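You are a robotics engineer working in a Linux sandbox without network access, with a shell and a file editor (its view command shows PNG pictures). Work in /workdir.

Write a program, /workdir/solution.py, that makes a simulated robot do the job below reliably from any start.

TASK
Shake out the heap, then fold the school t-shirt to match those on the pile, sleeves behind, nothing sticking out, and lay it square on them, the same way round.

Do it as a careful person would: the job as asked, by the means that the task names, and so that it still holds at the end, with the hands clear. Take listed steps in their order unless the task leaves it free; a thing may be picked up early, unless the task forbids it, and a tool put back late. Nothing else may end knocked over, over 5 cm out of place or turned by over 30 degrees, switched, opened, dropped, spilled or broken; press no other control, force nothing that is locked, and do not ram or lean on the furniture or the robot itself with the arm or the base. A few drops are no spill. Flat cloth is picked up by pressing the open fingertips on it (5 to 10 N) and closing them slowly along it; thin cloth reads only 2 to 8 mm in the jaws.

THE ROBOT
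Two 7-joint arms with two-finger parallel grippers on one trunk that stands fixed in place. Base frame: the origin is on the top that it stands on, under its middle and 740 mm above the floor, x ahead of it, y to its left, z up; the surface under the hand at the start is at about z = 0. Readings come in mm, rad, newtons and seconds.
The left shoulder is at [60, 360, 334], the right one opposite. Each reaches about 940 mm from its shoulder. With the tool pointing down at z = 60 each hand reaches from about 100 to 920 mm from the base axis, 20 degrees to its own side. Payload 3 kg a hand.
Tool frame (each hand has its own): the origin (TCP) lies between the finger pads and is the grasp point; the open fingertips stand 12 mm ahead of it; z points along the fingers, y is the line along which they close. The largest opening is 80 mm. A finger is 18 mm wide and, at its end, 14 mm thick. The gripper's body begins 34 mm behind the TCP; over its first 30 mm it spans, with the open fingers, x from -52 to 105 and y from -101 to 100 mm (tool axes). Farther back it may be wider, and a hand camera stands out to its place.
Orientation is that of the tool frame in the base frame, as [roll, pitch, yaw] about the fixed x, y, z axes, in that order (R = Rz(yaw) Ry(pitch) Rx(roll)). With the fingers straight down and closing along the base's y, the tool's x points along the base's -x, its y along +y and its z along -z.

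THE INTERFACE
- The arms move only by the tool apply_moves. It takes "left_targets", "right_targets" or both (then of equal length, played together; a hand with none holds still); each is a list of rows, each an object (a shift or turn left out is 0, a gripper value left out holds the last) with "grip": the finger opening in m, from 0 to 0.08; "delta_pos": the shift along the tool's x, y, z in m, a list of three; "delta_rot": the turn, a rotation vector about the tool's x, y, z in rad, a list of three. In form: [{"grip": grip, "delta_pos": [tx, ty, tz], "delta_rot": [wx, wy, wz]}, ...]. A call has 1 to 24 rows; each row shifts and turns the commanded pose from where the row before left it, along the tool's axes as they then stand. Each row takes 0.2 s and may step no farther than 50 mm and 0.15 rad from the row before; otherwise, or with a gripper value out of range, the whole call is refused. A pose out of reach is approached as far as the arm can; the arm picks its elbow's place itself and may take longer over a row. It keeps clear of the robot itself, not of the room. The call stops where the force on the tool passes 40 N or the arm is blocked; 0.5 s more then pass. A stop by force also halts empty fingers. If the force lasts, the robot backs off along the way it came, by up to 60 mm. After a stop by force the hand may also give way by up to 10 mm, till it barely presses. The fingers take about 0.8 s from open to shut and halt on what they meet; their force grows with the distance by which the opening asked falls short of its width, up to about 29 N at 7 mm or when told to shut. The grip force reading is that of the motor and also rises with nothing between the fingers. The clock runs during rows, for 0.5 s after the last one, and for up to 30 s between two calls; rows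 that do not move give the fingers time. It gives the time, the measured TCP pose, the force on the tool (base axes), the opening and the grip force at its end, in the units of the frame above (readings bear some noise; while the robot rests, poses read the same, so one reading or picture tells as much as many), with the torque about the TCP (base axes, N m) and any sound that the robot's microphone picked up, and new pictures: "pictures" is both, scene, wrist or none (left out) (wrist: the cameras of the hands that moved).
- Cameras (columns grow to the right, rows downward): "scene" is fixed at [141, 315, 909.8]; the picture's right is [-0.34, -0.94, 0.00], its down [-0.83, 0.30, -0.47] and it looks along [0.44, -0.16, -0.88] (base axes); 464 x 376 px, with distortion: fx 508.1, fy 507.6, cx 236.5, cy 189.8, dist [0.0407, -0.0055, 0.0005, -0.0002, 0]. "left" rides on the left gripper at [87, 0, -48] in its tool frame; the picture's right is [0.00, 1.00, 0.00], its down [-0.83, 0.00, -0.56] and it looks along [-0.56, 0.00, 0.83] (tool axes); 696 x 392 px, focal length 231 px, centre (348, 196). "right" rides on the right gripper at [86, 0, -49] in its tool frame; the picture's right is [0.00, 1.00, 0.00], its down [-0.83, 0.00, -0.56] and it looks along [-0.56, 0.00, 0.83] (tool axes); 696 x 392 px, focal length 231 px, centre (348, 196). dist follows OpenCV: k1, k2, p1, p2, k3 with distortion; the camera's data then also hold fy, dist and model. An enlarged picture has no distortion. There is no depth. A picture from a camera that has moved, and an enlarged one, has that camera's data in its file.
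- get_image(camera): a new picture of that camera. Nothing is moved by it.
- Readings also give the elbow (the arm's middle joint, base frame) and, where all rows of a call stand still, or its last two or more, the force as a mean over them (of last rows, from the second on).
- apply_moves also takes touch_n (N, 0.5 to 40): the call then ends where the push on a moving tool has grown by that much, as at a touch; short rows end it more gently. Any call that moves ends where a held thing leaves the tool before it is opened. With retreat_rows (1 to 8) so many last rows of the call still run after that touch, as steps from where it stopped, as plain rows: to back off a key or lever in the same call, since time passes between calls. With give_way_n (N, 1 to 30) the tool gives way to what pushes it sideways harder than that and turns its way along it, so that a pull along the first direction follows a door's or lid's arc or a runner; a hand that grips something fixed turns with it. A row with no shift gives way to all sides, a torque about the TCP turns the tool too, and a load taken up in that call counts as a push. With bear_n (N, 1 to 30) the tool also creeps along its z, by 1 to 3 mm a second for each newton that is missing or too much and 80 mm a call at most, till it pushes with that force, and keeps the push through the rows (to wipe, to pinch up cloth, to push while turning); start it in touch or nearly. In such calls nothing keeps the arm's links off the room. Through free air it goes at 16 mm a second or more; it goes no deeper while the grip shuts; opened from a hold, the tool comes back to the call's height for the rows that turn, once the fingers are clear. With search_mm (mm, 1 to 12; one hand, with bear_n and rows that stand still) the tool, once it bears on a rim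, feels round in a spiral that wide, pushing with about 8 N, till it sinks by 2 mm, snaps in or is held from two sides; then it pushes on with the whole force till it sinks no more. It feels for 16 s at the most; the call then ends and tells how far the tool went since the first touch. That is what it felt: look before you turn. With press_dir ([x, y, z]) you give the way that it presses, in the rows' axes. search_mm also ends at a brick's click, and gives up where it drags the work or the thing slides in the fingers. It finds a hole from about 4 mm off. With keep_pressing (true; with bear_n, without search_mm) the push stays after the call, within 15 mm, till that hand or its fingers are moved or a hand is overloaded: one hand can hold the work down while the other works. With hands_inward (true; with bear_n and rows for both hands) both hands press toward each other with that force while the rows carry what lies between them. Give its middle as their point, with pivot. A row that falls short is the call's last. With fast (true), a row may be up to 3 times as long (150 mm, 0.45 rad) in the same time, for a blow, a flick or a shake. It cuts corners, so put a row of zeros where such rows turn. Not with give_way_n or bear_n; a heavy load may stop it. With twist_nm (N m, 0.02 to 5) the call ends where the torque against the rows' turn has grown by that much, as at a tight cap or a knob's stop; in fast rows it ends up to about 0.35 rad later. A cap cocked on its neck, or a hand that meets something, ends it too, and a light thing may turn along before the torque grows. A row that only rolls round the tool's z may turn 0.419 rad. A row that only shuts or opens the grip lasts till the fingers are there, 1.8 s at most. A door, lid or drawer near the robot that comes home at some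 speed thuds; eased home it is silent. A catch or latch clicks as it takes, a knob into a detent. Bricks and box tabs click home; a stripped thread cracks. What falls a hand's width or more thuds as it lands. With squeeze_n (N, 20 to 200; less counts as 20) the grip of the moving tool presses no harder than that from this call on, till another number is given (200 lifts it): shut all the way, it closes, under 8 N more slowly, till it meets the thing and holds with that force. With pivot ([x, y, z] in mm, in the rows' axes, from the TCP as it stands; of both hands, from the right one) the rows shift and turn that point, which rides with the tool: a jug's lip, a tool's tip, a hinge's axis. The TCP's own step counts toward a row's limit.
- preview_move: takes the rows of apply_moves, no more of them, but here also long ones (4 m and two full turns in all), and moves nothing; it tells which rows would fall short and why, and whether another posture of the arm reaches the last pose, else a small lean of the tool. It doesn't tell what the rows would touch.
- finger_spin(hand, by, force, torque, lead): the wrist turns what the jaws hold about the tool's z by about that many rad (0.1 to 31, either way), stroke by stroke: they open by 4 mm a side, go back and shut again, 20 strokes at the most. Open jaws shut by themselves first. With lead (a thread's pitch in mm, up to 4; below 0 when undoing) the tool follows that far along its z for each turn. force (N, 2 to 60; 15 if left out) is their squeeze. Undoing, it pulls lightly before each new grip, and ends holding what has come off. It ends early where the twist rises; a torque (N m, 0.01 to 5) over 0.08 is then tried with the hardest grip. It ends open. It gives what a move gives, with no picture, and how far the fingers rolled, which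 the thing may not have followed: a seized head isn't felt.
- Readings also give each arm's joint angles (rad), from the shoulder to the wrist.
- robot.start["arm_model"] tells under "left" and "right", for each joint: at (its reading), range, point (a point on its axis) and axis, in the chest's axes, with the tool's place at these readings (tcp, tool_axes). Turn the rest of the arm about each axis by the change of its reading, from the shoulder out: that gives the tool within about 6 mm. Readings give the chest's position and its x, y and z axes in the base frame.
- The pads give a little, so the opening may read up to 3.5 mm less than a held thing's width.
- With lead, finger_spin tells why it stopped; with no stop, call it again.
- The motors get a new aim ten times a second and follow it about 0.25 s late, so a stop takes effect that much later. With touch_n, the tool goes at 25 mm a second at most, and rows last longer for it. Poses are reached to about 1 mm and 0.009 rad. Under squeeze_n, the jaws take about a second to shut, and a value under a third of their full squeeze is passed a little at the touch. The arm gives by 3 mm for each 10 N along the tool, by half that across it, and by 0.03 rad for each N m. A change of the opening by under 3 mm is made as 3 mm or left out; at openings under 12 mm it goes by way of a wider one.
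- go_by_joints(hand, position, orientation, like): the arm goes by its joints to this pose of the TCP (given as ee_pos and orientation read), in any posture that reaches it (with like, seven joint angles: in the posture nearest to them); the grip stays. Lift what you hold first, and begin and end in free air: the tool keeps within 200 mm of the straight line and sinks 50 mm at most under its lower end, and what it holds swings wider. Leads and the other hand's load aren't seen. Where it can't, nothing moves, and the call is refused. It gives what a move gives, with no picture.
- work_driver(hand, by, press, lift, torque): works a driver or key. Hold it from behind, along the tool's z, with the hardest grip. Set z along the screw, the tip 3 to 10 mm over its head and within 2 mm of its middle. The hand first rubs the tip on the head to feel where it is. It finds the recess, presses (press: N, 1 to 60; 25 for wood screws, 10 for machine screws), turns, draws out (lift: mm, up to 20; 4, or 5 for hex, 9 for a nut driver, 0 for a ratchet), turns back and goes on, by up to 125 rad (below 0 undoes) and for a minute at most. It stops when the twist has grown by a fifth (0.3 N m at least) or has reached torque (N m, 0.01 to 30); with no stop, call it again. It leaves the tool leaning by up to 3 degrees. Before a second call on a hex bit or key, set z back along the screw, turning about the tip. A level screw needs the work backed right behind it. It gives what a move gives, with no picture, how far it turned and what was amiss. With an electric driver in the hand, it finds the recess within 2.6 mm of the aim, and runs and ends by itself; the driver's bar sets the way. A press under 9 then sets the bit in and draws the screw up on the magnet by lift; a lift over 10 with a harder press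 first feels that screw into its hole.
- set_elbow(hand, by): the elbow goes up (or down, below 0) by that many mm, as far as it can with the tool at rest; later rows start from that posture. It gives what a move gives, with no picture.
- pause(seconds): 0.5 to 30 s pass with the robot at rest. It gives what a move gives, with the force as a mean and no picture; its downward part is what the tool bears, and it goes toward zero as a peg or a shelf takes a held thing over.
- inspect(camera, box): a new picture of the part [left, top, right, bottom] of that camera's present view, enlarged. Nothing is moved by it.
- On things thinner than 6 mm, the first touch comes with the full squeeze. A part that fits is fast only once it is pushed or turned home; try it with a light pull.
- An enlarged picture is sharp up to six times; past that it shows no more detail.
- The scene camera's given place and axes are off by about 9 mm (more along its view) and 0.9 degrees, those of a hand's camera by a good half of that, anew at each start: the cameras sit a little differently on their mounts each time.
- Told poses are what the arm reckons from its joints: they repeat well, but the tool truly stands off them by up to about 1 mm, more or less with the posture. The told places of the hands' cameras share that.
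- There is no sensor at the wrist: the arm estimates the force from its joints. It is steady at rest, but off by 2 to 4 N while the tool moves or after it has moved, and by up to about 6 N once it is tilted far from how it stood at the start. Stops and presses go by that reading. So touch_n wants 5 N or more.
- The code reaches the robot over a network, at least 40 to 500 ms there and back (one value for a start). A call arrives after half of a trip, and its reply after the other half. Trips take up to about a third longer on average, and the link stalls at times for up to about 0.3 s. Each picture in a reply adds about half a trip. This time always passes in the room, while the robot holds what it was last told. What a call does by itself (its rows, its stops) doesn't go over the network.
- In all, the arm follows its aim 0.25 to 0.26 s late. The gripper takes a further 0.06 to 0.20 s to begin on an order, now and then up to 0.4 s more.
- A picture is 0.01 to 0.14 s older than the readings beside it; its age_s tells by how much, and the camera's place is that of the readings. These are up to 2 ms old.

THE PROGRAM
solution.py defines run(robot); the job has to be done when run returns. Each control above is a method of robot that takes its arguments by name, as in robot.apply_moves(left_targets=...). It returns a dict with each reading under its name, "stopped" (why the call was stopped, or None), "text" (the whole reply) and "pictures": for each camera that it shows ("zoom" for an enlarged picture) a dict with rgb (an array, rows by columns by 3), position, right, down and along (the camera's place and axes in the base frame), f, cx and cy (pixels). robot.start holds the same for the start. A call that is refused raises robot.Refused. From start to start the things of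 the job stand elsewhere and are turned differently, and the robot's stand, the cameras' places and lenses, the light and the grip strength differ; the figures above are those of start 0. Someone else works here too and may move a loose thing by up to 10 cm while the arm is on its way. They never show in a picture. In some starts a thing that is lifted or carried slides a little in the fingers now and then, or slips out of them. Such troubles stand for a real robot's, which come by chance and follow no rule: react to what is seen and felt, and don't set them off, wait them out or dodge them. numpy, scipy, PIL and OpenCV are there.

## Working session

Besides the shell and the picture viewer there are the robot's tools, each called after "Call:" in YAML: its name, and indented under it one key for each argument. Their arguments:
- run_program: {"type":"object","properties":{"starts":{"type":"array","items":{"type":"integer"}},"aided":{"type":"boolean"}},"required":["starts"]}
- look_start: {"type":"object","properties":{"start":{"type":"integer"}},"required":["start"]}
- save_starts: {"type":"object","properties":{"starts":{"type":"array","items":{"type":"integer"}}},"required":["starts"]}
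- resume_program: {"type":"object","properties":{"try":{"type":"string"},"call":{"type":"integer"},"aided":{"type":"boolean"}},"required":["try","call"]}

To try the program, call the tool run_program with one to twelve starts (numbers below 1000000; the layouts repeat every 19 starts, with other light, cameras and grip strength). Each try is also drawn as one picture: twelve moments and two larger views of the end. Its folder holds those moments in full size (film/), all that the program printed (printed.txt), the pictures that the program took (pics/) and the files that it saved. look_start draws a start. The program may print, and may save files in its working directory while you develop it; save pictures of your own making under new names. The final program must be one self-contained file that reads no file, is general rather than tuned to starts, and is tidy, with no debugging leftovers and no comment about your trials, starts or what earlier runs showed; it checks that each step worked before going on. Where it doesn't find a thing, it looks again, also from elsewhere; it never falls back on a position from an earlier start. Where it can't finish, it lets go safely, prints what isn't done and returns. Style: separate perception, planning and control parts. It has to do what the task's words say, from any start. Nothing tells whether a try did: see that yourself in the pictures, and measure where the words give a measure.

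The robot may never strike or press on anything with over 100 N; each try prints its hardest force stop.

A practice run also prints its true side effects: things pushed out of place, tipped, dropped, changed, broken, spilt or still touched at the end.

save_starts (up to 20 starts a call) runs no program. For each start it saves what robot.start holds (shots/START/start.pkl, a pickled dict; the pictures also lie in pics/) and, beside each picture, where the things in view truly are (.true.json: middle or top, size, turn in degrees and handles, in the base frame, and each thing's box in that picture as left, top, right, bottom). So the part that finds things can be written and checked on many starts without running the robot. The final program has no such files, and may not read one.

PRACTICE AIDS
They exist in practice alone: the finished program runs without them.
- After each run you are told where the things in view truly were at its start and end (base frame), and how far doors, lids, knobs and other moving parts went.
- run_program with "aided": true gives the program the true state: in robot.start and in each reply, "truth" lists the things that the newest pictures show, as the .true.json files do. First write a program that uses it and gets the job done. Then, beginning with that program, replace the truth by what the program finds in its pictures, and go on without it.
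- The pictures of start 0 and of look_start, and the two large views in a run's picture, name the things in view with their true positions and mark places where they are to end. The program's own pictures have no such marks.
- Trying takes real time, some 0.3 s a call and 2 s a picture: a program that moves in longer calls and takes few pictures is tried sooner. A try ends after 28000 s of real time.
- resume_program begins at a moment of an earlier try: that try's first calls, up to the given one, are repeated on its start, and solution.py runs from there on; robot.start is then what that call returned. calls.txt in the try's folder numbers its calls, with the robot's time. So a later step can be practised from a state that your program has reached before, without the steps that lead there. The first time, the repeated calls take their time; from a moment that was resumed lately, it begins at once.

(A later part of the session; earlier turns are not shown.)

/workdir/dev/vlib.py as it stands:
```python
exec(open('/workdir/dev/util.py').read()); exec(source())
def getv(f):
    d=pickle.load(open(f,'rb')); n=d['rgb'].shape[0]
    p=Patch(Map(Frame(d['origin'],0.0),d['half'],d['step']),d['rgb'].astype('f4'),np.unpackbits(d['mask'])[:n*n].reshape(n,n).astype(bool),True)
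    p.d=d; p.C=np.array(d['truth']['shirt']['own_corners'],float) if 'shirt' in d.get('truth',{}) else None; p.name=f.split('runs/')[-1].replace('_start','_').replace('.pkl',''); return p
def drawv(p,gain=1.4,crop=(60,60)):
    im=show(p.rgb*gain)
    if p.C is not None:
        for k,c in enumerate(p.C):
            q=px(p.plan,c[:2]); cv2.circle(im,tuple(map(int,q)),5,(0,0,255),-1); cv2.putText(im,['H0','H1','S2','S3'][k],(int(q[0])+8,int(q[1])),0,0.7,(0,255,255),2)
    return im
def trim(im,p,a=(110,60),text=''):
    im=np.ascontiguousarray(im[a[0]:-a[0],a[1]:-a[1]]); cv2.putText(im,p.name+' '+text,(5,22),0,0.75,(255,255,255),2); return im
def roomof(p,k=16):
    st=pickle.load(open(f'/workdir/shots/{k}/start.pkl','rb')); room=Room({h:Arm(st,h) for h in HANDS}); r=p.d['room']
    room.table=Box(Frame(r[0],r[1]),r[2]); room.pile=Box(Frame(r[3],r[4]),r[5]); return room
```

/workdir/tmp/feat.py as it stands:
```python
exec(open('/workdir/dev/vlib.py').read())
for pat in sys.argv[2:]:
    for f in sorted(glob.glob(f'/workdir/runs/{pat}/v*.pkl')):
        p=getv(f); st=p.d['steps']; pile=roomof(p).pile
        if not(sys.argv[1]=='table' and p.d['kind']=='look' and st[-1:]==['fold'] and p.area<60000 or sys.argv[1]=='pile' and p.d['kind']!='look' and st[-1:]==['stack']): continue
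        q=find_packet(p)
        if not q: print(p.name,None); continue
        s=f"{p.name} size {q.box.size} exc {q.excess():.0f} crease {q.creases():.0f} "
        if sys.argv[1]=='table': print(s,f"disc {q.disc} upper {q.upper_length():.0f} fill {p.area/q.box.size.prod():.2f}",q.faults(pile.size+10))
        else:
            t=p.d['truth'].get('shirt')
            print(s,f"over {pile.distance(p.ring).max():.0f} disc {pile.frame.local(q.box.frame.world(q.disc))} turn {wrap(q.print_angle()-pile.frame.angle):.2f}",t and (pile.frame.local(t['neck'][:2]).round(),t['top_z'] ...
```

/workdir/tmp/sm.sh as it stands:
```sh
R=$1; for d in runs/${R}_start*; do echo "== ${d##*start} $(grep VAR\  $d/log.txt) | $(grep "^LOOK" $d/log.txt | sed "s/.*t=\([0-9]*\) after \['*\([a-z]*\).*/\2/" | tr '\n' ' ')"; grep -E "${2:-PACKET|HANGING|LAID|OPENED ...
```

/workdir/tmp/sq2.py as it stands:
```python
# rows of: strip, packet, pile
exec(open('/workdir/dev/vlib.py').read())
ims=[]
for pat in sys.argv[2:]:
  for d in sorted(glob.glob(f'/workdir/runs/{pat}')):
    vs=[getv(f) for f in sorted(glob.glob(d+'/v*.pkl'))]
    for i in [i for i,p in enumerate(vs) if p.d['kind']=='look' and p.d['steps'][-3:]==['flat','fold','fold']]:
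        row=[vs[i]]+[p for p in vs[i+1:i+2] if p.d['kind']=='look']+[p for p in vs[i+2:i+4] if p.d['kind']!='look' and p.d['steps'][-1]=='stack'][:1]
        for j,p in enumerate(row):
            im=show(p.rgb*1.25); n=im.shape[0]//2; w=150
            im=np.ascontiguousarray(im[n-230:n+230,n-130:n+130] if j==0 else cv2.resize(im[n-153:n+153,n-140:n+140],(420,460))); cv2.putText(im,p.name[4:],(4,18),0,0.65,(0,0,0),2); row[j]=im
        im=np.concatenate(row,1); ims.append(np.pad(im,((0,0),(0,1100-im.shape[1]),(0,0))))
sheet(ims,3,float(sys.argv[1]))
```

Call:
run_program:
  starts: [151,152,154,155,156,157,158,159,160,161,162,164]
  aided: true

```text
start 151: the program ran to its end; ended at 846 s after 313 calls; force stops 0; side effects: none; picture: runs/063_start151/film.png
truly, at the start (base frame, mm): blue school t-shirt middle [538.0, 302.0, 32.0], its own corners (two of the hem, then the upper outer ends) [[458.0, 302.0, 1.0], [531.0, 306.0, 1.0], [582.0, 201.0, 1.0], [487.0, 382.0, 1.0]], the middle of its top edge [620.0, 275.0, 5.0], 21% lying open; dial middle [800.0, -140.0, 208.0], turned to 0.0 degrees (shut 0.0, open 355.0); kitchen timer middle [800.0, -140.0, 177.0], turned 0.0 degrees
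truly, at the end (base frame, mm): blue school t-shirt middle [410.0, 19.0, 4.0], its own corners (two of the hem, then the upper outer ends) [[630.0, 149.0, 2.0], [615.0, -137.0, 7.0], [303.0, -204.0, 6.0], [303.0, 262.0, 7.0]], the middle of its top edge [217.0, 25.0, 2.0], 94% lying open; folded school t-shirt middle [315.0, -408.0, 18.0], turned -87.0 degrees; folded school t-shirt middle [315.0, -414.0, 39.0], turned -84.0 degrees; laundry board middle [312.0, -412.0, 4.0], turned -85.0 degrees
truly, parts that move: dial turns from 0 (shut) to 355 (open) degrees: 0 at the start, 0 to 0 on the way, 0 at the end; gadget drawer slides from 0 (shut) to 390 (open) mm: 0 at the start, 0 to 0 on the way, 0 at the end
Beginning anew: forced
Beginning anew: creased

start 152: the program ran to its end; ended at 732 s after 317 calls; force stops 0; side effects: none; picture: runs/063_start152/film.png
truly, at the start (base frame, mm): blue school t-shirt middle [548.0, 330.0, 32.0], its own corners (two of the hem, then the upper outer ends) [[473.0, 358.0, 1.0], [543.0, 336.0, 1.0], [553.0, 220.0, 1.0], [528.0, 423.0, 1.0]], the middle of its top edge [615.0, 276.0, 5.0], 21% lying open; dial middle [800.0, -140.0, 208.0], turned to 0.0 degrees (shut 0.0, open 355.0); empty can middle [970.0, -100.0, 219.0], turned 0.0 degrees
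truly, at the end (base frame, mm): blue school t-shirt middle [296.0, -461.0, 63.0], its own corners (two of the hem, then the upper outer ends) [[409.0, -429.0, 62.0], [389.0, -518.0, 62.0], [259.0, -516.0, 59.0], [300.0, -463.0, 55.0]], the middle of its top edge [406.0, -472.0, 54.0], 27% lying open; folded school t-shirt middle [316.0, -461.0, 39.0], turned -98.0 degrees; laundry board middle [314.0, -458.0, 4.0], turned -100.0 degrees
truly, parts that move: dial turns from 0 (shut) to 355 (open) degrees: 0 at the start, 0 to 0 on the way, 0 at the end; gadget drawer slides from 0 (shut) to 390 (open) mm: 0 at the start, 0 to 0 on the way, 0 at the end
Beginning anew: forced
Done: the shirt lies folded on the pile.

start 154: the program ran to its end; ended at 843 s after 328 calls; force stops 1, the hardest at 40 N; side effects: none; picture: runs/063_start154/film.png
truly, at the start (base frame, mm): blue school t-shirt middle [411.0, 501.0, 32.0], its own corners (two of the hem, then the upper outer ends) [[341.0, 464.0, 1.0], [404.0, 501.0, 1.0], [496.0, 430.0, 1.0], [330.0, 549.0, 1.0]], the middle of its top edge [497.0, 514.0, 5.0], 20% lying open; dial middle [750.0, 10.0, 208.0], turned to 0.0 degrees (shut 0.0, open 355.0); kitchen timer middle [750.0, 10.0, 177.0], turned 0.0 degrees; empty can middle [920.0, 50.0, 219.0], turned 0.0 degrees; kitchen scale middle [780.0, -250.0, 169.0], turned 0.0 degrees
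truly, at the end (base frame, mm): blue school t-shirt middle [361.0, 36.0, 5.0], its own corners (two of the hem, then the upper outer ends) [[587.0, 189.0, 2.0], [580.0, -106.0, 8.0], [221.0, -130.0, 15.0], [274.0, 179.0, 1.0]], the middle of its top edge [166.0, 38.0, 2.0], 88% lying open; folded school t-shirt middle [315.0, -311.0, 39.0], turned -103.0 degrees; folded school t-shirt middle [314.0, -310.0, 18.0], turned -106.0 degrees; laundry board middle [313.0, -308.0, 4.0], turned -104.0 degrees
truly, parts that move: dial turns from 0 (shut) to 355 (open) degrees: 0 at the start, 0 to 0 on the way, 0 at the end; kitchen scale tare button slides from 0 (shut) to 2 (open) mm: -0 at the start, -0 to -0 on the way, -0 at the end; gadget drawer slides from 0 (shut) to 390 (open) mm: 0 at the start, 0 to 0 on the way, 0 at the end; tub drawer slides from 0 (shut) to 390 (open) mm: 0 at the start, 0 to 0 on the way, 0 at the end
Beginning anew: forced
Looking again: no cloth between the fingers

start 155: the program ran to its end; ended at 864 s after 369 calls; force stops 1, the hardest at 40 N; side effects: none; picture: runs/063_start155/film.png
truly, at the start (base frame, mm): blue school t-shirt middle [470.0, 476.0, 32.0], its own corners (two of the hem, then the upper outer ends) [[391.0, 470.0, 1.0], [463.0, 480.0, 1.0], [521.0, 378.0, 1.0], [414.0, 552.0, 1.0]], the middle of its top edge [554.0, 455.0, 5.0], 21% lying open; dial middle [750.0, 10.0, 208.0], turned to 0.0 degrees (shut 0.0, open 355.0); kitchen timer middle [750.0, 10.0, 177.0], turned 0.0 degrees
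truly, at the end (base frame, mm): blue school t-shirt middle [379.0, 44.0, 8.0], its own corners (two of the hem, then the upper outer ends) [[599.0, 91.0, 12.0], [603.0, 25.0, 19.0], [263.0, -49.0, 16.0], [275.0, 73.0, 24.0]], the middle of its top edge [180.0, 46.0, 2.0], 51% lying open; kitchen timer middle [750.0, 10.0, 177.0], turned 0.0 degrees; folded school t-shirt middle [286.0, -309.0, 39.0], turned -73.0 degrees; folded school t-shirt middle [284.0, -302.0, 18.0], turned -75.0 degrees; laundry board middle [283.0, -306.0, 4.0], turned -74.0 degrees; gadget drawer middle [910.0, -95.0, -4.0], slid to 0.0 (shut 0.0, open 390.0)
truly, parts that move: dial turns from 0 (shut) to 355 (open) degrees: 0 at the start, 0 to 0 on the way, 0 at the end; gadget drawer slides from 0 (shut) to 390 (open) mm: 0 at the start, 0 to 0 on the way, 0 at the end; tub drawer slides from 0 (shut) to 390 (open) mm: 0 at the start, 0 to 0 on the way, 0 at the end; kitchen scale tare button slides from 0 (shut) to 2 (open) mm: -0 at the start, -0 to -0 on the way, -0 at the end
Beginning anew: forced
Beginning anew: collar off the middle
Looking again: no cloth between the fingers

start 156: the program ran to its end; ended at 564 s after 245 calls; force stops 0; side effects: none; picture: runs/063_start156/film.png
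truly, at the start (base frame, mm): blue school t-shirt middle [471.0, 475.0, 32.0], its own corners (two of the hem, then the upper outer ends) [[393.0, 460.0, 1.0], [464.0, 478.0, 1.0], [534.0, 385.0, 1.0], [406.0, 544.0, 1.0]], the middle of its top edge [557.0, 465.0, 5.0], 21% lying open; dial middle [750.0, 10.0, 208.0], turned to 0.0 degrees (shut 0.0, open 355.0); kitchen timer middle [750.0, 10.0, 177.0], turned 0.0 degrees; empty can middle [920.0, 50.0, 219.0], turned 0.0 degrees; kitchen scale middle [780.0, -250.0, 169.0], turned 0.0 degrees
truly, at the end (base frame, mm): blue school t-shirt middle [300.0, -293.0, 66.0], its own corners (two of the hem, then the upper outer ends) [[365.0, -238.0, 52.0], [374.0, -310.0, 63.0], [344.0, -379.0, 57.0], [293.0, -234.0, 58.0]], the middle of its top edge [389.0, -259.0, 51.0], 25% lying open
truly, parts that move: dial turns from 0 (shut) to 355 (open) degrees: 0 at the start, 0 to 0 on the way, 0 at the end; gadget drawer slides from 0 (shut) to 390 (open) mm: 0 at the start, 0 to 0 on the way, 0 at the end; tub drawer slides from 0 (shut) to 390 (open) mm: 0 at the start, 0 to 0 on the way, 0 at the end; kitchen scale tare button slides from 0 (shut) to 2 (open) mm: -0 at the start, -0 to -0 on the way, -0 at the end
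Beginning anew: forced
Done: the shirt lies folded on the pile.

start 157: the program ran to its end; ended at 849 s after 320 calls; force stops 0; side effects: none; picture: runs/063_start157/film.png
truly, at the start (base frame, mm): blue school t-shirt middle [471.0, 402.0, 32.0], its own corners (two of the hem, then the upper outer ends) [[399.0, 368.0, 1.0], [463.0, 402.0, 1.0], [553.0, 328.0, 1.0], [391.0, 453.0, 1.0]], the middle of its top edge [557.0, 412.0, 5.0], 20% lying open; dial middle [800.0, -90.0, 208.0], turned to 0.0 degrees (shut 0.0, open 355.0); kitchen timer middle [800.0, -90.0, 177.0], turned 0.0 degrees
truly, at the end (base frame, mm): blue school t-shirt middle [433.0, -114.0, 22.0], its own corners (two of the hem, then the upper outer ends) [[421.0, -235.0, 11.0], [512.0, -75.0, 45.0], [490.0, -6.0, 13.0], [432.0, -149.0, 17.0]], the middle of its top edge [439.0, -231.0, 2.0], 21% lying open; folded school t-shirt middle [342.0, -382.0, 39.0], turned -94.0 degrees; folded school t-shirt middle [340.0, -383.0, 18.0], turned -96.0 degrees; laundry board middle [340.0, -379.0, 4.0], turned -95.0 degrees
truly, parts that move: dial turns from 0 (shut) to 355 (open) degrees: 0 at the start, 0 to 0 on the way, 0 at the end; gadget drawer slides from 0 (shut) to 390 (open) mm: 0 at the start, 0 to 0 on the way, 0 at the end; tub drawer slides from 0 (shut) to 390 (open) mm: 0 at the start, 0 to 0 on the way, 0 at the end
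Beginning anew: collar off the middle
Beginning anew: forced

start 158: the program ran to its end; ended at 861 s after 386 calls; force stops 0; side effects: none; picture: runs/063_start158/film.png
truly, at the start (base frame, mm): blue school t-shirt middle [551.0, 421.0, 32.0], its own corners (two of the hem, then the upper outer ends) [[474.0, 437.0, 1.0], [546.0, 426.0, 1.0], [574.0, 313.0, 1.0], [518.0, 509.0, 1.0]], the middle of its top edge [627.0, 378.0, 5.0], 21% lying open; dial middle [800.0, -90.0, 208.0], turned to 0.0 degrees (shut 0.0, open 355.0); kitchen timer middle [800.0, -90.0, 177.0], turned 0.0 degrees; empty can middle [970.0, -50.0, 219.0], turned 0.0 degrees
truly, at the end (base frame, mm): blue school t-shirt middle [401.0, 35.0, 5.0], its own corners (two of the hem, then the upper outer ends) [[621.0, 199.0, 2.0], [628.0, -103.0, 6.0], [320.0, -141.0, 1.0], [289.0, 255.0, 12.0]], the middle of its top edge [218.0, 27.0, 2.0], 90% lying open; folded school t-shirt middle [352.0, -386.0, 18.0], turned -80.0 degrees; folded school t-shirt middle [352.0, -395.0, 39.0], turned -77.0 degrees; laundry board middle [349.0, -393.0, 4.0], turned -78.0 degrees
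truly, parts that move: dial turns from 0 (shut) to 355 (open) degrees: 0 at the start, 0 to 0 on the way, 0 at the end; gadget drawer slides from 0 (shut) to 390 (open) mm: 0 at the start, 0 to 0 on the way, 0 at the end; tub drawer slides from 0 (shut) to 390 (open) mm: 0 at the start, 0 to 0 on the way, 0 at the end
Beginning anew: forced
Beginning anew: creased
Looking again: no cloth between the fingers

start 159: the program ran to its end; ended at 873 s after 327 calls; force stops 0; side effects: none; picture: runs/063_start159/film.png
truly, at the start (base frame, mm): blue school t-shirt middle [474.0, 451.0, 32.0], its own corners (two of the hem, then the upper outer ends) [[396.0, 439.0, 1.0], [467.0, 454.0, 1.0], [533.0, 358.0, 1.0], [412.0, 523.0, 1.0]], the middle of its top edge [560.0, 437.0, 5.0], 20% lying open; dial middle [750.0, -40.0, 208.0], turned to 0.0 degrees (shut 0.0, open 355.0); kitchen timer middle [750.0, -40.0, 177.0], turned 0.0 degrees; empty can middle [920.0, 0.0, 219.0], turned 0.0 degrees
truly, at the end (base frame, mm): blue school t-shirt middle [379.0, 3.0, 7.0], its own corners (two of the hem, then the upper outer ends) [[559.0, 129.0, 15.0], [518.0, -162.0, 18.0], [320.0, -169.0, 3.0], [350.0, 182.0, 1.0]], the middle of its top edge [181.0, 24.0, 2.0], 77% lying open; kitchen timer middle [750.0, -40.0, 177.0], turned 0.0 degrees; dial middle [750.0, -40.0, 208.0], turned to 0.0 degrees (shut 0.0, open 355.0); folded school t-shirt middle [307.0, -321.0, 39.0], turned -83.0 degrees; folded school t-shirt middle [307.0, -313.0, 18.0], turned -86.0 degrees; laundry board middle [304.0, -318.0, 4.0], turned -84.0 degrees; empty can middle [920.0, 0.0, 219.0], turned 0.0 degrees; gadget drawer middle [910.0, -145.0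, -4.0], slid to 0.0 (shut 0.0, open 390.0)
truly, parts that move: dial turns from 0 (shut) to 355 (open) degrees: 0 at the start, 0 to 0 on the way, 0 at the end; kitchen scale tare button slides from 0 (shut) to 2 (open) mm: -0 at the start, -0 to -0 on the way, -0 at the end; gadget drawer slides from 0 (shut) to 390 (open) mm: 0 at the start, 0 to 0 on the way, 0 at the end; tub drawer slides from 0 (shut) to 390 (open) mm: 0 at the start, 0 to 0 on the way, 0 at the end
Beginning anew: something sticks out
Beginning anew: too wide or too narrow, collar off the middle

start 160: the program ran to its end; ended at 865 s after 369 calls; force stops 0; side effects: none; picture: runs/063_start160/film.png
truly, at the start (base frame, mm): blue school t-shirt middle [502.0, 271.0, 32.0], its own corners (two of the hem, then the upper outer ends) [[423.0, 277.0, 1.0], [496.0, 275.0, 1.0], [538.0, 166.0, 1.0], [459.0, 354.0, 1.0]], the middle of its top edge [582.0, 237.0, 5.0], 21% lying open; dial middle [750.0, -190.0, 208.0], turned to 0.0 degrees (shut 0.0, open 355.0); kitchen timer middle [750.0, -190.0, 177.0], turned 0.0 degrees
truly, at the end (base frame, mm): blue school t-shirt middle [331.0, -24.0, 8.0], its own corners (two of the hem, then the upper outer ends) [[235.0, 214.0, 2.0], [445.0, 102.0, 7.0], [420.0, -220.0, 9.0], [416.0, 11.0, 1.0]], the middle of its top edge [267.0, -194.0, 2.0], 57% lying open; folded school t-shirt middle [306.0, -486.0, 39.0], turned -64.0 degrees; folded school t-shirt middle [302.0, -486.0, 18.0], turned -67.0 degrees; laundry board middle [302.0, -485.0, 4.0], turned -65.0 degrees
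truly, parts that move: dial turns from 0 (shut) to 355 (open) degrees: 0 at the start, 0 to 0 on the way, 0 at the end; gadget drawer slides from 0 (shut) to 390 (open) mm: 0 at the start, 0 to 0 on the way, 0 at the end; tub drawer slides from 0 (shut) to 390 (open) mm: 0 at the start, 0 to 0 on the way, 0 at the end
Beginning anew: too wide or too narrow, something sticks out
Beginning anew: forced

start 161: the program ran to its end; ended at 853 s after 372 calls; force stops 0; side effects: none; picture: runs/063_start161/film.png
truly, at the start (base frame, mm): blue school t-shirt middle [543.0, 379.0, 32.0], its own corners (two of the hem, then the upper outer ends) [[465.0, 365.0, 1.0], [536.0, 381.0, 1.0], [603.0, 286.0, 1.0], [480.0, 449.0, 1.0]], the middle of its top edge [629.0, 366.0, 5.0], 21% lying open; dial middle [800.0, -90.0, 208.0], turned to 0.0 degrees (shut 0.0, open 355.0); kitchen timer middle [800.0, -90.0, 177.0], turned 0.0 degrees; empty can middle [970.0, -50.0, 219.0], turned 0.0 degrees; kitchen scale middle [830.0, -350.0, 169.0], turned 0.0 degrees
truly, at the end (base frame, mm): blue school t-shirt middle [361.0, -20.0, 6.0], its own corners (two of the hem, then the upper outer ends) [[555.0, 137.0, 16.0], [552.0, -131.0, 21.0], [267.0, -242.0, 21.0], [226.0, 197.0, 9.0]], the middle of its top edge [172.0, -40.0, 7.0], 86% lying open; kitchen timer middle [800.0, -90.0, 177.0], turned 0.0 degrees; dial middle [800.0, -90.0, 208.0], turned to 0.0 degrees (shut 0.0, open 355.0); folded school t-shirt middle [337.0, -365.0, 39.0], turned -91.0 degrees; folded school t-shirt middle [335.0, -364.0, 18.0], turned -94.0 degrees; laundry board middle [334.0, -362.0, 4.0], turned -92.0 degrees; gadget drawer middle [960.0, -195.0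, -4.0], slid to 0.0 (shut 0.0, open 390.0)
truly, parts that move: dial turns from 0 (shut) to 355 (open) degrees: 0 at the start, 0 to 0 on the way, 0 at the end; gadget drawer slides from 0 (shut) to 390 (open) mm: 0 at the start, 0 to 0 on the way, 0 at the end
Beginning anew: forced
Beginning anew: collar off the middle

start 162: the program ran to its end; ended at 813 s after 344 calls; force stops 0; side effects: none; picture: runs/063_start162/film.png
truly, at the start (base frame, mm): blue school t-shirt middle [490.0, 439.0, 32.0], its own corners (two of the hem, then the upper outer ends) [[414.0, 462.0, 1.0], [485.0, 444.0, 1.0], [502.0, 329.0, 1.0], [465.0, 530.0, 1.0]], the middle of its top edge [561.0, 388.0, 5.0], 21% lying open; dial middle [800.0, -40.0, 208.0], turned to 0.0 degrees (shut 0.0, open 355.0); kitchen timer middle [800.0, -40.0, 177.0], turned 0.0 degrees; empty can middle [970.0, 0.0, 219.0], turned 0.0 degrees
truly, at the end (base frame, mm): blue school t-shirt middle [309.0, -316.0, 63.0], its own corners (two of the hem, then the upper outer ends) [[414.0, -271.0, 59.0], [388.0, -356.0, 70.0], [316.0, -399.0, 57.0], [309.0, -266.0, 63.0]], the middle of its top edge [411.0, -346.0, 57.0], 27% lying open
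truly, parts that move: dial turns from 0 (shut) to 355 (open) degrees: 0 at the start, 0 to 0 on the way, 0 at the end; gadget drawer slides from 0 (shut) to 390 (open) mm: 0 at the start, 0 to 0 on the way, 0 at the end; tub drawer slides from 0 (shut) to 390 (open) mm: 0 at the start, 0 to 0 on the way, 0 at the end
Beginning anew: forced
Beginning anew: creased
Done: the shirt lies folded on the pile.

start 164: the program ran to its end; ended at 864 s after 341 calls; force stops 0; side effects: none; picture: runs/063_start164/film.png
truly, at the start (base frame, mm): blue school t-shirt middle [495.0, 309.0, 32.0], its own corners (two of the hem, then the upper outer ends) [[416.0, 304.0, 1.0], [488.0, 313.0, 1.0], [545.0, 211.0, 1.0], [439.0, 385.0, 1.0]], the middle of its top edge [579.0, 287.0, 5.0], 20% lying open; dial middle [750.0, -190.0, 208.0], turned to 0.0 degrees (shut 0.0, open 355.0); kitchen timer middle [750.0, -190.0, 177.0], turned 0.0 degrees
truly, at the end (base frame, mm): blue school t-shirt middle [474.0, -40.0, 7.0], its own corners (two of the hem, then the upper outer ends) [[559.0, 236.0, 17.0], [308.0, 86.0, 3.0], [379.0, -247.0, 4.0], [397.0, 3.0, 7.0]], the middle of its top edge [524.0, -210.0, 2.0], 58% lying open; kitchen timer middle [750.0, -190.0, 177.0], turned 0.0 degrees; dial middle [750.0, -190.0, 208.0], turned to 0.0 degrees (shut 0.0, open 355.0); kitchen scale middle [780.0, -450.0, 169.0], turned 0.0 degrees; folded school t-shirt middle [302.0, -493.0, 39.0], turned -99.0 degrees; folded school t-shirt middle [300.0, -494.0, 18.0], turned -102.0 degrees; laundry board middle [300.0, -489.0, 4.0], turned -101.0 degrees; gadget drawer middle [910.0, -295.0, -4.0], slid to 0.0 (shut 0.0, open 390.0)
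truly, parts that move: dial turns from 0 (shut) to 355 (open) degrees: 0 at the start, 0 to 0 on the way, 0 at the end; gadget drawer slides from 0 (shut) to 390 (open) mm: 0 at the start, 0 to 0 on the way, 0 at the end; tub drawer slides from 0 (shut) to 390 (open) mm: 0 at the start, 0 to 0 on the way, 0 at the end
Beginning anew: forced
Beginning anew: too wide or too narrow
```

```bash
cd /workdir; bash tmp/sm.sh 063 'ONPILE|PRINT|force' | cut -c1-220;  python tmp/feat.py table '063_*' | cut -c5-; python tmp/feat.py pile '063_*' | cut -c5-; python tmp/sq2.py 0.55 '063_*'
```

```text
== 151  |   shake ends shoulders fold fold fold shake shake ends hem hem shoulders hem shoulders fold fold fold fold stack shake shake shake sleeves 
#47 apply ['touch_n'] t=110/343 l:[288 278 441] F[ 0 -1  1] w3.3 q r:[ 289 -279  443] F[1 2 0] w2.6 q stopped in row 3 (left hand): the force on the tool changed by as mu
PRINT Beginning anew: forced
#136 apply ['touch_n'] t=364/1008 l:[288 259 442] F[ 1 -2 -2] w3.0 q r:[ 292 -261  444] F[0 4 0] w3.0 q stopped in row 3 (left hand): the force on the tool changed by as 
   ONPILE H0[72 19 65] H1[ 63 -36  62] S2[ 12 -62  69] S3[-4 44 59] N[ 96 -14  51] C[ -9 -12  64] top 92.0
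PRINT Beginning anew: creased
#296 apply ['touch_n'] t=806/2474 l:[488 263 382] F[ 0 -1  1] w2.6 q r:[ 487 -262  383] F[0 2 0] w3.3 q stopped in row 4 (left hand): the force on the tool changed by as 
== 152  |   shake ends shoulders fold fold fold fold stack shake shake shake shake ends sleeves shake ends hem hem shoulders fold fold fold fold stack 
#44 apply ['touch_n'] t=91/260 l:[288 270 442] F[ 0 -2  1] w2.8 q r:[ 290 -269  443] F[0 2 1] w2.8 q stopped in row 5 (right hand): the force on the tool changed by as mu
   ONPILE H0[92 44 58] H1[ 64 -35  71] S2[ 20 -32  58] S3[-18  12  54] N[88 13 65] C[-12   6  64] top 88.0
PRINT Beginning anew: forced
#172 apply ['touch_n'] t=387/1184 l:[288 271 443] F[ 0 -2  1] w3.6 q r:[ 290 -270  443] F[1 3 1] w3.2 q stopped in row 3 (right hand): the force on the tool changed by as
#187 apply ['touch_n'] t=421/1280 l:[488 255 382] F[ 2 -2  2] w2.8 q r:[ 486 -253  382] F[0 2 0] w2.8 q stopped in row 3 (right hand): the force on the tool changed by as
#214 apply ['touch_n'] t=487/1478 l:[288 260 444] F[ 1 -2  1] w2.4 q r:[ 288 -259  442] F[-1  2  0] w2.8 q stopped in row 3 (right hand): the force on the tool changed by
   ONPILE H0[91 47 62] H1[ 84 -44  62] S2[-45 -61  59] S3[-12  -2  55] N[94  4 54] C[-16  -1  63] top 90.0
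PRINT Done: the shirt lies folded on the pile.
== 154  |   shake ends shoulders shoulders hem shoulders fold fold fold fold stack shake shake shake ends shake ends sleeves shake ends shake ends shoulders shoulders 
#42 apply ['touch_n'] t=111/293 l:[260 287 443] F[ 0 -3  0] w2.5 q r:[ 261 -256  444] F[ 0  3 -2] w2.7 q stopped in row 3 (left hand): the force on the tool changed by as
#93 apply ['bear_n'] t=244/631 l:[223 177  16] F[ 0 -1  2] w3.0 q r:[ 221 -108   15] F[1 1 2] w2.4 q stopped in row 11 (right hand): the force on the tool passed its limi
   ONPILE H0[72 31 60] H1[ 57 -23  66] S2[ -7 -99  62] S3[14 61 63] N[ 90 -13  51] C[-8 -6 64] top 91.0
PRINT Beginning anew: forced
#193 apply ['touch_n'] t=496/1512 l:[290 291 444] F[-1 -2  0] w2.7 q r:[ 288 -230  442] F[ 1  2 -1] w4.3 q stopped in row 4 (left hand): the force on the tool changed by 
#225 apply ['touch_n'] t=574/1774 l:[289 280 444] F[-1 -2  1] w2.2 q r:[ 290 -217  443] F[ 0  2 -2] w4.0 q stopped in row 3 (right hand): the force on the tool changed by
#237 apply ['touch_n'] t=604/1890 l:[488 262 383] F[-1 -4  1] w2.4 q r:[ 488 -172  382] F[ 0  3 -2] w2.2 q stopped in row 3 (left hand): the force on the tool changed by 
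PRINT Looking again: no cloth between the fingers
#288 apply ['touch_n'] t=740/2337 l:[290 297 443] F[ 0 -2  0] w2.7 q r:[ 290 -240  442] F[ 1  2 -1] w2.9 q stopped in row 3 (left hand): the force on the tool changed by 
== 155  |   shake ends shoulders fold fold fold fold stack shake shake shake ends shoulders fold fold fold shake shake ends shake ends hem shake sleeves hem shoulders fold 
#43 apply ['touch_n'] t=94/290 l:[304 303 443] F[ 0 -2 -2] w2.7 q r:[ 305 -243  442] F[1 2 0] w3.3 q stopped in row 4 (left hand): the force on the tool changed by as muc
   ONPILE H0[78 24 63] H1[ 62 -29  65] S2[-15 -63  71] S3[-40   9  62] N[ 90 -19  52] C[-22  -3  65] top 89.0
PRINT Beginning anew: forced
#157 apply ['touch_n'] t=366/1122 l:[307 311 442] F[-1 -2 -1] w2.4 q r:[ 305 -251  443] F[ 0  4 -1] w3.9 q stopped in row 3 (left hand): the force on the tool changed by 
PRINT Beginning anew: collar off the middle
PRINT Looking again: no cloth between the fingers
#278 apply ['touch_n'] t=649/2032 l:[305 284 442] F[ 1 -2 -1] w2.4 q r:[ 306 -225  442] F[0 4 1] w3.6 q stopped in row 3 (right hand): the force on the tool changed by as
#315 apply ['touch_n'] t=738/2349 l:[457 288 382] F[-1 -2 -2] w3.9 q r:[ 458 -229  382] F[ 1  0 -1] w3.0 q stopped in row 4 (left hand): the force on the tool changed by 
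#339 apply ['bear_n'] t=794/2509 l:[250 178  15] F[2 2 9] w0.0 q r:[ 257 -103   15] F[-1  0  3] w3.0 q stopped in row 11 (left hand): the force on the tool passed its lim
== 156  |   shake ends shoulders fold fold fold fold stack shake shake shake ends shoulders fold fold fold fold stack 
#42 apply ['touch_n'] t=102/308 l:[306 317 443] F[-1 -4  1] w3.0 q r:[ 304 -227  443] F[0 3 1] w3.7 q stopped in row 4 (left hand): the force on the tool changed by as mu
   ONPILE H0[99 50 58] H1[ 74 -43  59] S2[  0 -86  70] S3[-27 -19  68] N[96  5 58] C[-11  -1  63] top 92.0
PRINT Beginning anew: forced
   ONPILE H0[80 27 52] H1[ 64 -44  63] S2[ 13 -99  57] S3[14 55 58] N[96 -1 51] C[ 1 -3 66] top 97.0
PRINT Done: the shirt lies folded on the pile.
== 157  |   shake ends shoulders fold fold fold shake shake ends sleeves shake ends hem shoulders shoulders hem shoulders fold fold fold fold stack shake 
#48 apply ['touch_n'] t=110/322 l:[290 274 443] F[ 0 -3  1] w2.9 q r:[ 289 -276  442] F[-1  3  0] w3.2 q stopped in row 3 (right hand): the force on the tool changed by a
PRINT Beginning anew: collar off the middle
#139 apply ['touch_n'] t=361/979 l:[291 284 442] F[ 1 -5  0] w2.9 q r:[ 288 -283  442] F[-1  5  0] w3.2 q stopped in row 3 (left hand): the force on the tool changed by a
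#152 apply ['touch_n'] t=397/1085 l:[488 261 383] F[ 2 -4  0] w3.6 q r:[ 487 -260  383] F[-1  3 -1] w2.9 q stopped in row 3 (right hand): the force on the tool changed by
#181 apply ['touch_n'] t=473/1311 l:[291 245 443] F[ 1 -3  0] w2.9 q r:[ 289 -246  443] F[-1  3  0] w4.0 q stopped in row 3 (left hand): the force on the tool changed by 
   ONPILE H0[88 33 66] H1[ 83 -28  59] S2[-11 -70  67] S3[ 4 42 58] N[90 -1 60] C[-13  -4  64] top 91.0
PRINT Beginning anew: forced
== 158  |   shake ends hem shoulders fold fold fold shake shake ends sleeves shake ends hem shoulders fold fold fold fold stack shake shake ends shake ends sleeves ends 
#43 apply ['touch_n'] t=86/248 l:[291 256 443] F[ 1 -3  0] w2.4 q r:[ 289 -256  444] F[0 4 0] w2.7 q stopped in row 3 (right hand): the force on the tool changed by as mu
PRINT Beginning anew: forced
#154 apply ['touch_n'] t=349/1020 l:[290 272 443] F[ 2 -4  0] w3.1 q r:[ 289 -274  442] F[0 4 0] w3.1 q stopped in row 4 (right hand): the force on the tool changed by as
#166 apply ['touch_n'] t=374/1107 l:[485 247 382] F[ 1  0 -1] w2.4 q r:[ 487 -245  382] F[ 0  0 -1] w2.7 q stopped in row 3 (left hand): the force on the tool changed by 
#196 apply ['touch_n'] t=438/1340 l:[290 261 443] F[ 3 -4 -1] w2.0 q r:[ 291 -262  444] F[-1  5 -1] w3.1 q stopped in row 4 (left hand): the force on the tool changed by 
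   ONPILE H0[79 39 59] H1[ 56 -23  60] S2[32  3 55] S3[-38  98  47] N[105 -15  52] C[-11  -8  64] top 94.0
PRINT Beginning anew: creased
PRINT Looking again: no cloth between the fingers
#340 apply ['touch_n'] t=755/2433 l:[289 252 443] F[ 2 -3  0] w2.4 q r:[ 289 -254  442] F[0 1 1] w3.7 q stopped in row 4 (left hand): the force on the tool changed by as 
#352 apply ['touch_n'] t=781/2517 l:[487 222 381] F[ 0  0 -1] w2.7 q r:[ 487 -218  382] F[ 0  1 -2] w3.4 q stopped in row 2 (right hand): the force on the tool changed by
#369 apply ['touch_n'] t=820/2609 l:[290 236 443] F[ 0  0 -1] w2.4 q r:[ 290 -236  442] F[-1  0  0] w3.4 q stopped in row 3 (left hand): the force on the tool changed by 
== 159  |   shake ends shoulders fold fold fold shake shake ends hem shake ends shoulders fold fold fold shake shake ends hem shake ends 
#42 apply ['touch_n'] t=104/283 l:[289 287 444] F[ 0 -3  0] w3.5 q r:[ 290 -255  445] F[0 4 0] w3.8 q stopped in row 4 (left hand): the force on the tool changed by as mu
PRINT Beginning anew: something sticks out
#134 apply ['touch_n'] t=352/1067 l:[290 277 443] F[ 0 -4  0] w3.5 q r:[ 290 -243  445] F[0 6 0] w3.0 q stopped in row 4 (right hand): the force on the tool changed by as
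#174 apply ['touch_n'] t=463/1428 l:[292 297 443] F[-1 -5  0] w2.5 q r:[ 289 -265  443] F[0 5 0] w3.0 q stopped in row 4 (left hand): the force on the tool changed by as 
PRINT Beginning anew: too wide or too narrow, collar off the middle
#262 apply ['touch_n'] t=707/2281 l:[287 273 442] F[ 0 -3  0] w3.2 q r:[ 287 -243  441] F[0 5 0] w3.0 q stopped in row 3 (right hand): the force on the tool changed by as
#307 apply ['touch_n'] t=824/2693 l:[290 262 443] F[ 0 -2  0] w3.0 q r:[ 290 -232  444] F[-2  3  1] w4.0 q stopped in row 4 (right hand): the force on the tool changed by
== 160  |   shake ends hem shoulders fold fold fold shake shake ends hem shake ends shoulders shoulders fold fold fold fold stack shake shake ends shake ends sleeves 
#44 apply ['touch_n'] t=106/334 l:[287 252 443] F[ 0 -2 -1] w3.0 q r:[ 291 -250  443] F[0 0 0] w3.4 q stopped in row 3 (right hand): the force on the tool changed by as m
PRINT Beginning anew: too wide or too narrow, something sticks out
#148 apply ['touch_n'] t=348/1029 l:[289 252 442] F[ 0 -4 -1] w2.7 q r:[ 289 -253  443] F[ 1  2 -1] w3.4 q stopped in row 3 (left hand): the force on the tool changed by 
#186 apply ['touch_n'] t=435/1350 l:[290 264 443] F[ 1 -3  0] w2.7 q r:[ 288 -263  443] F[-1  2 -1] w3.4 q stopped in row 4 (left hand): the force on the tool changed by 
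   ONPILE H0[83 48 59] H1[ 72 -23  64] S2[ 44 -55  63] S3[ 4 55 63] N[94 -8 51] C[-11   2  62] top 86.0
PRINT Beginning anew: forced
#311 apply ['touch_n'] t=735/2411 l:[292 240 444] F[ 0 -2  0] w2.3 q r:[ 289 -239  441] F[0 1 0] w2.7 q stopped in row 3 (right hand): the force on the tool changed by as
#335 apply ['touch_n'] t=791/2615 l:[290 246 444] F[ 0 -3  1] w2.7 q r:[ 290 -244  443] F[-1  0 -1] w3.0 q stopped in row 4 (right hand): the force on the tool changed by
#352 apply ['touch_n'] t=826/2732 l:[487 214 383] F[ 0 -2  0] w2.7 q r:[ 488 -214  383] F[-1  2 -1] w2.3 q stopped in row 3 (right hand): the force on the tool changed by
#365 apply ['touch_n'] t=857/2811 l:[486 237 383] F[ 0 -1 -1] w3.0 q r:[ 488 -239  381] F[-1  1 -1] w2.7 q stopped in row 3 (left hand): the force on the tool changed by 
== 161  |   shake ends shoulders hem shoulders fold fold fold shake ends sleeves sleeves shake ends sleeves hem hem sleeves hem shoulders fold fold fold shake shake ends 
#43 apply ['touch_n'] t=89/217 l:[288 280 442] F[ 0 -5  1] w2.3 q r:[ 290 -280  443] F[1 2 1] w3.6 q stopped in row 4 (left hand): the force on the tool changed by as muc
PRINT Beginning anew: forced
#141 apply ['touch_n'] t=322/892 l:[291 257 442] F[-2 -2  1] w2.6 q r:[ 290 -257  443] F[-1  2  1] w3.3 q stopped in row 3 (left hand): the force on the tool changed by a
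#154 apply ['touch_n'] t=351/975 l:[486 226 382] F[ 0 -5  0] w2.6 q r:[ 487 -224  383] F[0 2 0] w3.0 q stopped in row 3 (right hand): the force on the tool changed by as 
#166 apply ['touch_n'] t=378/1070 l:[488 219 383] F[-1 -3  0] w3.3 q r:[ 488 -219  382] F[-1  2  0] w4.0 q stopped in row 2 (left hand): the force on the tool changed by 
#197 apply ['touch_n'] t=451/1366 l:[291 252 444] F[ 1 -5 -2] w2.3 q r:[ 289 -255  442] F[1 2 1] w3.0 q stopped in row 3 (left hand): the force on the tool changed by as 
#212 apply ['touch_n'] t=482/1463 l:[486 210 382] F[ 0 -4  1] w3.3 q r:[ 487 -210  384] F[1 3 0] w3.0 q stopped in row 3 (right hand): the force on the tool changed by as
#253 apply ['touch_n'] t=578/1760 l:[488 158 383] F[ 2 -2 -1] w4.6 q r:[ 486 -158  384] F[1 2 1] w4.0 q stopped in row 2 (left hand): the force on the tool changed by as 
PRINT Beginning anew: collar off the middle
#356 apply ['touch_n'] t=818/2591 l:[289 255 442] F[ 0 -5 -1] w2.6 q r:[ 290 -255  444] F[0 2 0] w3.6 q stopped in row 3 (left hand): the force on the tool changed by as 
== 162  |   shake ends shoulders fold fold fold shake shake ends hem shake ends shoulders fold fold fold fold stack shake shake shake shoulders fold fold fold fold stack 
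#42 apply ['touch_n'] t=89/273 l:[289 281 442] F[ 0 -2  0] w3.0 q r:[ 289 -252  444] F[ 0  1 -1] w3.3 q stopped in row 4 (left hand): the force on the tool changed by as 
PRINT Beginning anew: forced
#124 apply ['touch_n'] t=287/872 l:[289 266 443] F[ 1 -2 -1] w3.0 q r:[ 291 -238  443] F[ 0  1 -1] w3.3 q stopped in row 3 (right hand): the force on the tool changed by 
#164 apply ['touch_n'] t=388/1181 l:[291 275 443] F[-2 -3  0] w2.4 q r:[ 291 -250  442] F[-1  1 -1] w3.6 q stopped in row 3 (left hand): the force on the tool changed by 
   ONPILE H0[98 31 58] H1[ 64 -33  66] S2[-39 -75  61] S3[-29  77  61] N[104 -23  51] C[-8  0 65] top 90.0
PRINT Beginning anew: creased
   ONPILE H0[93 55 59] H1[ 71 -32  70] S2[  1 -78  57] S3[-13  54  63] N[ 93 -20  57] C[-10   4  63] top 88.0
PRINT Done: the shirt lies folded on the pile.
== 164  |   shake ends shoulders fold fold fold fold stack shake shake shake shake ends sleeves shake ends shoulders shoulders hem shoulders fold fold fold shake 
#47 apply ['touch_n'] t=122/311 l:[291 275 441] F[ 2 -2  0] w3.2 q r:[ 291 -277  444] F[-1  5 -1] w3.0 q stopped in row 4 (left hand): the force on the tool changed by as
   ONPILE H0[93 51 64] H1[ 58 -59  67] S2[ -6 -45  66] S3[-22  -2  67] N[ 98 -12  51] C[-16   0  63] top 86.0
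PRINT Beginning anew: forced
#181 apply ['touch_n'] t=464/1312 l:[289 246 442] F[ 0 -2 -2] w3.0 q r:[ 288 -248  442] F[-4  3 -2] w3.4 q stopped in row 3 (right hand): the force on the tool changed by
#193 apply ['touch_n'] t=492/1404 l:[488 232 383] F[ 1  0 -1] w3.0 q r:[ 487 -230  382] F[ 0  3 -1] w4.0 q stopped in row 2 (right hand): the force on the tool changed by
#221 apply ['touch_n'] t=560/1609 l:[290 262 442] F[ 2 -3 -2] w2.3 q r:[ 289 -261  442] F[-2  6  0] w2.9 q stopped in row 4 (left hand): the force on the tool changed by 
PRINT Beginning anew: too wide or too narrow
#337 apply ['touch_n'] t=856/2502 l:[289 249 442] F[ 2 -2 -1] w2.9 q r:[ 290 -249  443] F[-1  5 -1] w2.9 q stopped in row 3 (right hand): the force on the tool changed by
151/v07 size [221.6 188.4] exc 5 crease 3  disc [-7.7 -4.9] upper 219 fill 0.94 []
151/v18 size [222.5 180.4] exc 3 crease 1  disc [-6.6  6.5] upper 221 fill 0.97 []
152/v07 size [209.  183.9] exc 3 crease 0  disc [-13.5   5.5] upper 207 fill 0.98 []
152/v23 size [213.  181.2] exc 2 crease 17  disc [-17.5   0.5] upper 205 fill 0.98 []
154/v10 size [225.7 180.7] exc 4 crease 441  disc [ -3.  -10.5] upper 226 fill 0.95 []
155/v07 size [212.1 195.6] exc 4 crease 8  disc [-15.2 -12.7] upper 207 fill 0.96 []
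155/v17 size [217.4 198.8] exc 8 crease 138  disc [-14.8 -16.2] upper 210 fill 0.94 ['collar off the middle']
156/v07 size [203.5 185.1] exc 3 crease 19  disc [-19.   -3.3] upper 199 fill 0.99 []
156/v17 size [218.  178.4] exc 12 crease 474  disc [-8.9 -7.2] upper 216 fill 0.95 []
157/v07 size [217.2 189.3] exc 4 crease 4  disc [ -6.5 -16.7] upper 218 fill 0.93 ['collar off the middle']
157/v21 size [216.  179.6] exc 6 crease 215  disc [-11.9   1. ] upper 212 fill 0.97 []
158/v08 size [216.5 181.3] exc 4 crease 115  disc [-12.4  -1.4] upper 212 fill 0.98 []
158/v19 size [218.4 198.7] exc 11 crease 491  disc [-15.9  -4.5] upper 209 fill 0.94 []
159/v07 size [221.9 195.4] exc 14 crease 18  disc [-5.3 -8.6] upper 222 fill 0.95 ['something sticks out']
159/v17 size [211.5 202.2] exc 6 crease 202  disc [ -5.2 -13.5] upper 217 fill 0.95 ['too wide or too narrow', 'collar off the middle']
160/v08 size [219.5 212. ] exc 14 crease 87  disc [-13.9  10.9] upper 212 fill 0.93 ['too wide or too narrow', 'something sticks out']
160/v19 size [211.9 188.1] exc 6 crease 11  disc [-11.6  -9. ] upper 210 fill 0.97 []
161/v09 size [215.2 184.3] exc 13 crease 1  disc [-9.6 12.5] upper 214 fill 0.94 []
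161/v24 size [221.8 191.1] exc 4 crease 164  disc [-6.4 13.5] upper 220 fill 0.95 ['collar off the middle']
162/v07 size [214.8 189.2] exc 4 crease 95  disc [-9.1 -2.5] upper 214 fill 0.95 []
162/v17 size [200.9 175.6] exc 8 crease 89  disc [-6.7 -7.8] upper 210 fill 0.94 []
162/v26 size [206.6 185.5] exc 2 crease 430  disc [-14.6  -5.8] upper 205 fill 0.96 []
164/v07 size [213.8 192.3] exc 3 crease 0  disc [-18.   -8.6] upper 205 fill 0.95 []
164/v24 size [218.  168.7] exc 4 crease 0  disc [-7.9 -4. ] upper 217 fill 0.98 ['too wide or too narrow']
151/v20 size [219.9 186.3] exc 3 crease 564  over 14 disc [ 4.5 -8.7] turn 0.15 (array([ 96., -14.]), 92.0) ['creased']
152/v09 size [210.  187.6] exc 5 crease 116  over 16 disc [-16.9  10. ] turn -0.02 (array([88., 13.]), 88.0) []
152/v25 size [215.9 189.2] exc 5 crease 23  over 11 disc [-20.9   2.8] turn -0.14 (array([94.,  4.]), 90.0) []
154/v12 size [212.2 184.6] exc 3 crease 152  over 9 disc [  2.6 -12.3] turn -0.00 (array([ 90., -13.]), 91.0) []
155/v09 size [217.8 199.5] exc 4 crease 0  over 14 disc [-19.3 -12.7] turn -0.04 (array([ 90., -19.]), 89.0) []
156/v09 size [206.9 185.2] exc 12 crease 263  over 12 disc [-17.8  -3. ] turn 0.03 (array([96.,  5.]), 92.0) []
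156/v19 size [204.8 185.3] exc 11 crease 204  over 17 disc [ 1.4 -8.9] turn 0.04 (array([96., -1.]), 97.0) []
157/v23 size [214.2 185.7] exc 6 crease 57  over 8 disc [-16.7  -3.8] turn -0.02 (array([90., -1.]), 91.0) []
158/v21 size [221.9 202.7] exc 7 crease 1438  over 23 disc [-13.6 -14.9] turn 0.02 (array([105., -15.]), 94.0) ['creased']
160/v21 size [214.1 196.1] exc 2 crease 146  over 14 disc [-13.1 -12.5] turn 0.01 (array([94., -8.]), 86.0) []
162/v19 size [212.4 177.8] exc 3 crease 714  over 11 disc [-2.  -6.8] turn 0.11 (array([104., -23.]), 90.0) ['creased']
162/v28 size [208.6 185.3] exc 5 crease 207  over 15 disc [-8.3 -6.6] turn -0.07 (array([ 93., -20.]), 88.0) []
164/v09 size [215.6 198.5] exc 4 crease 20  over 13 disc [-18.  -6.] turn -0.00 (array([ 98., -12.]), 86.0) []
```

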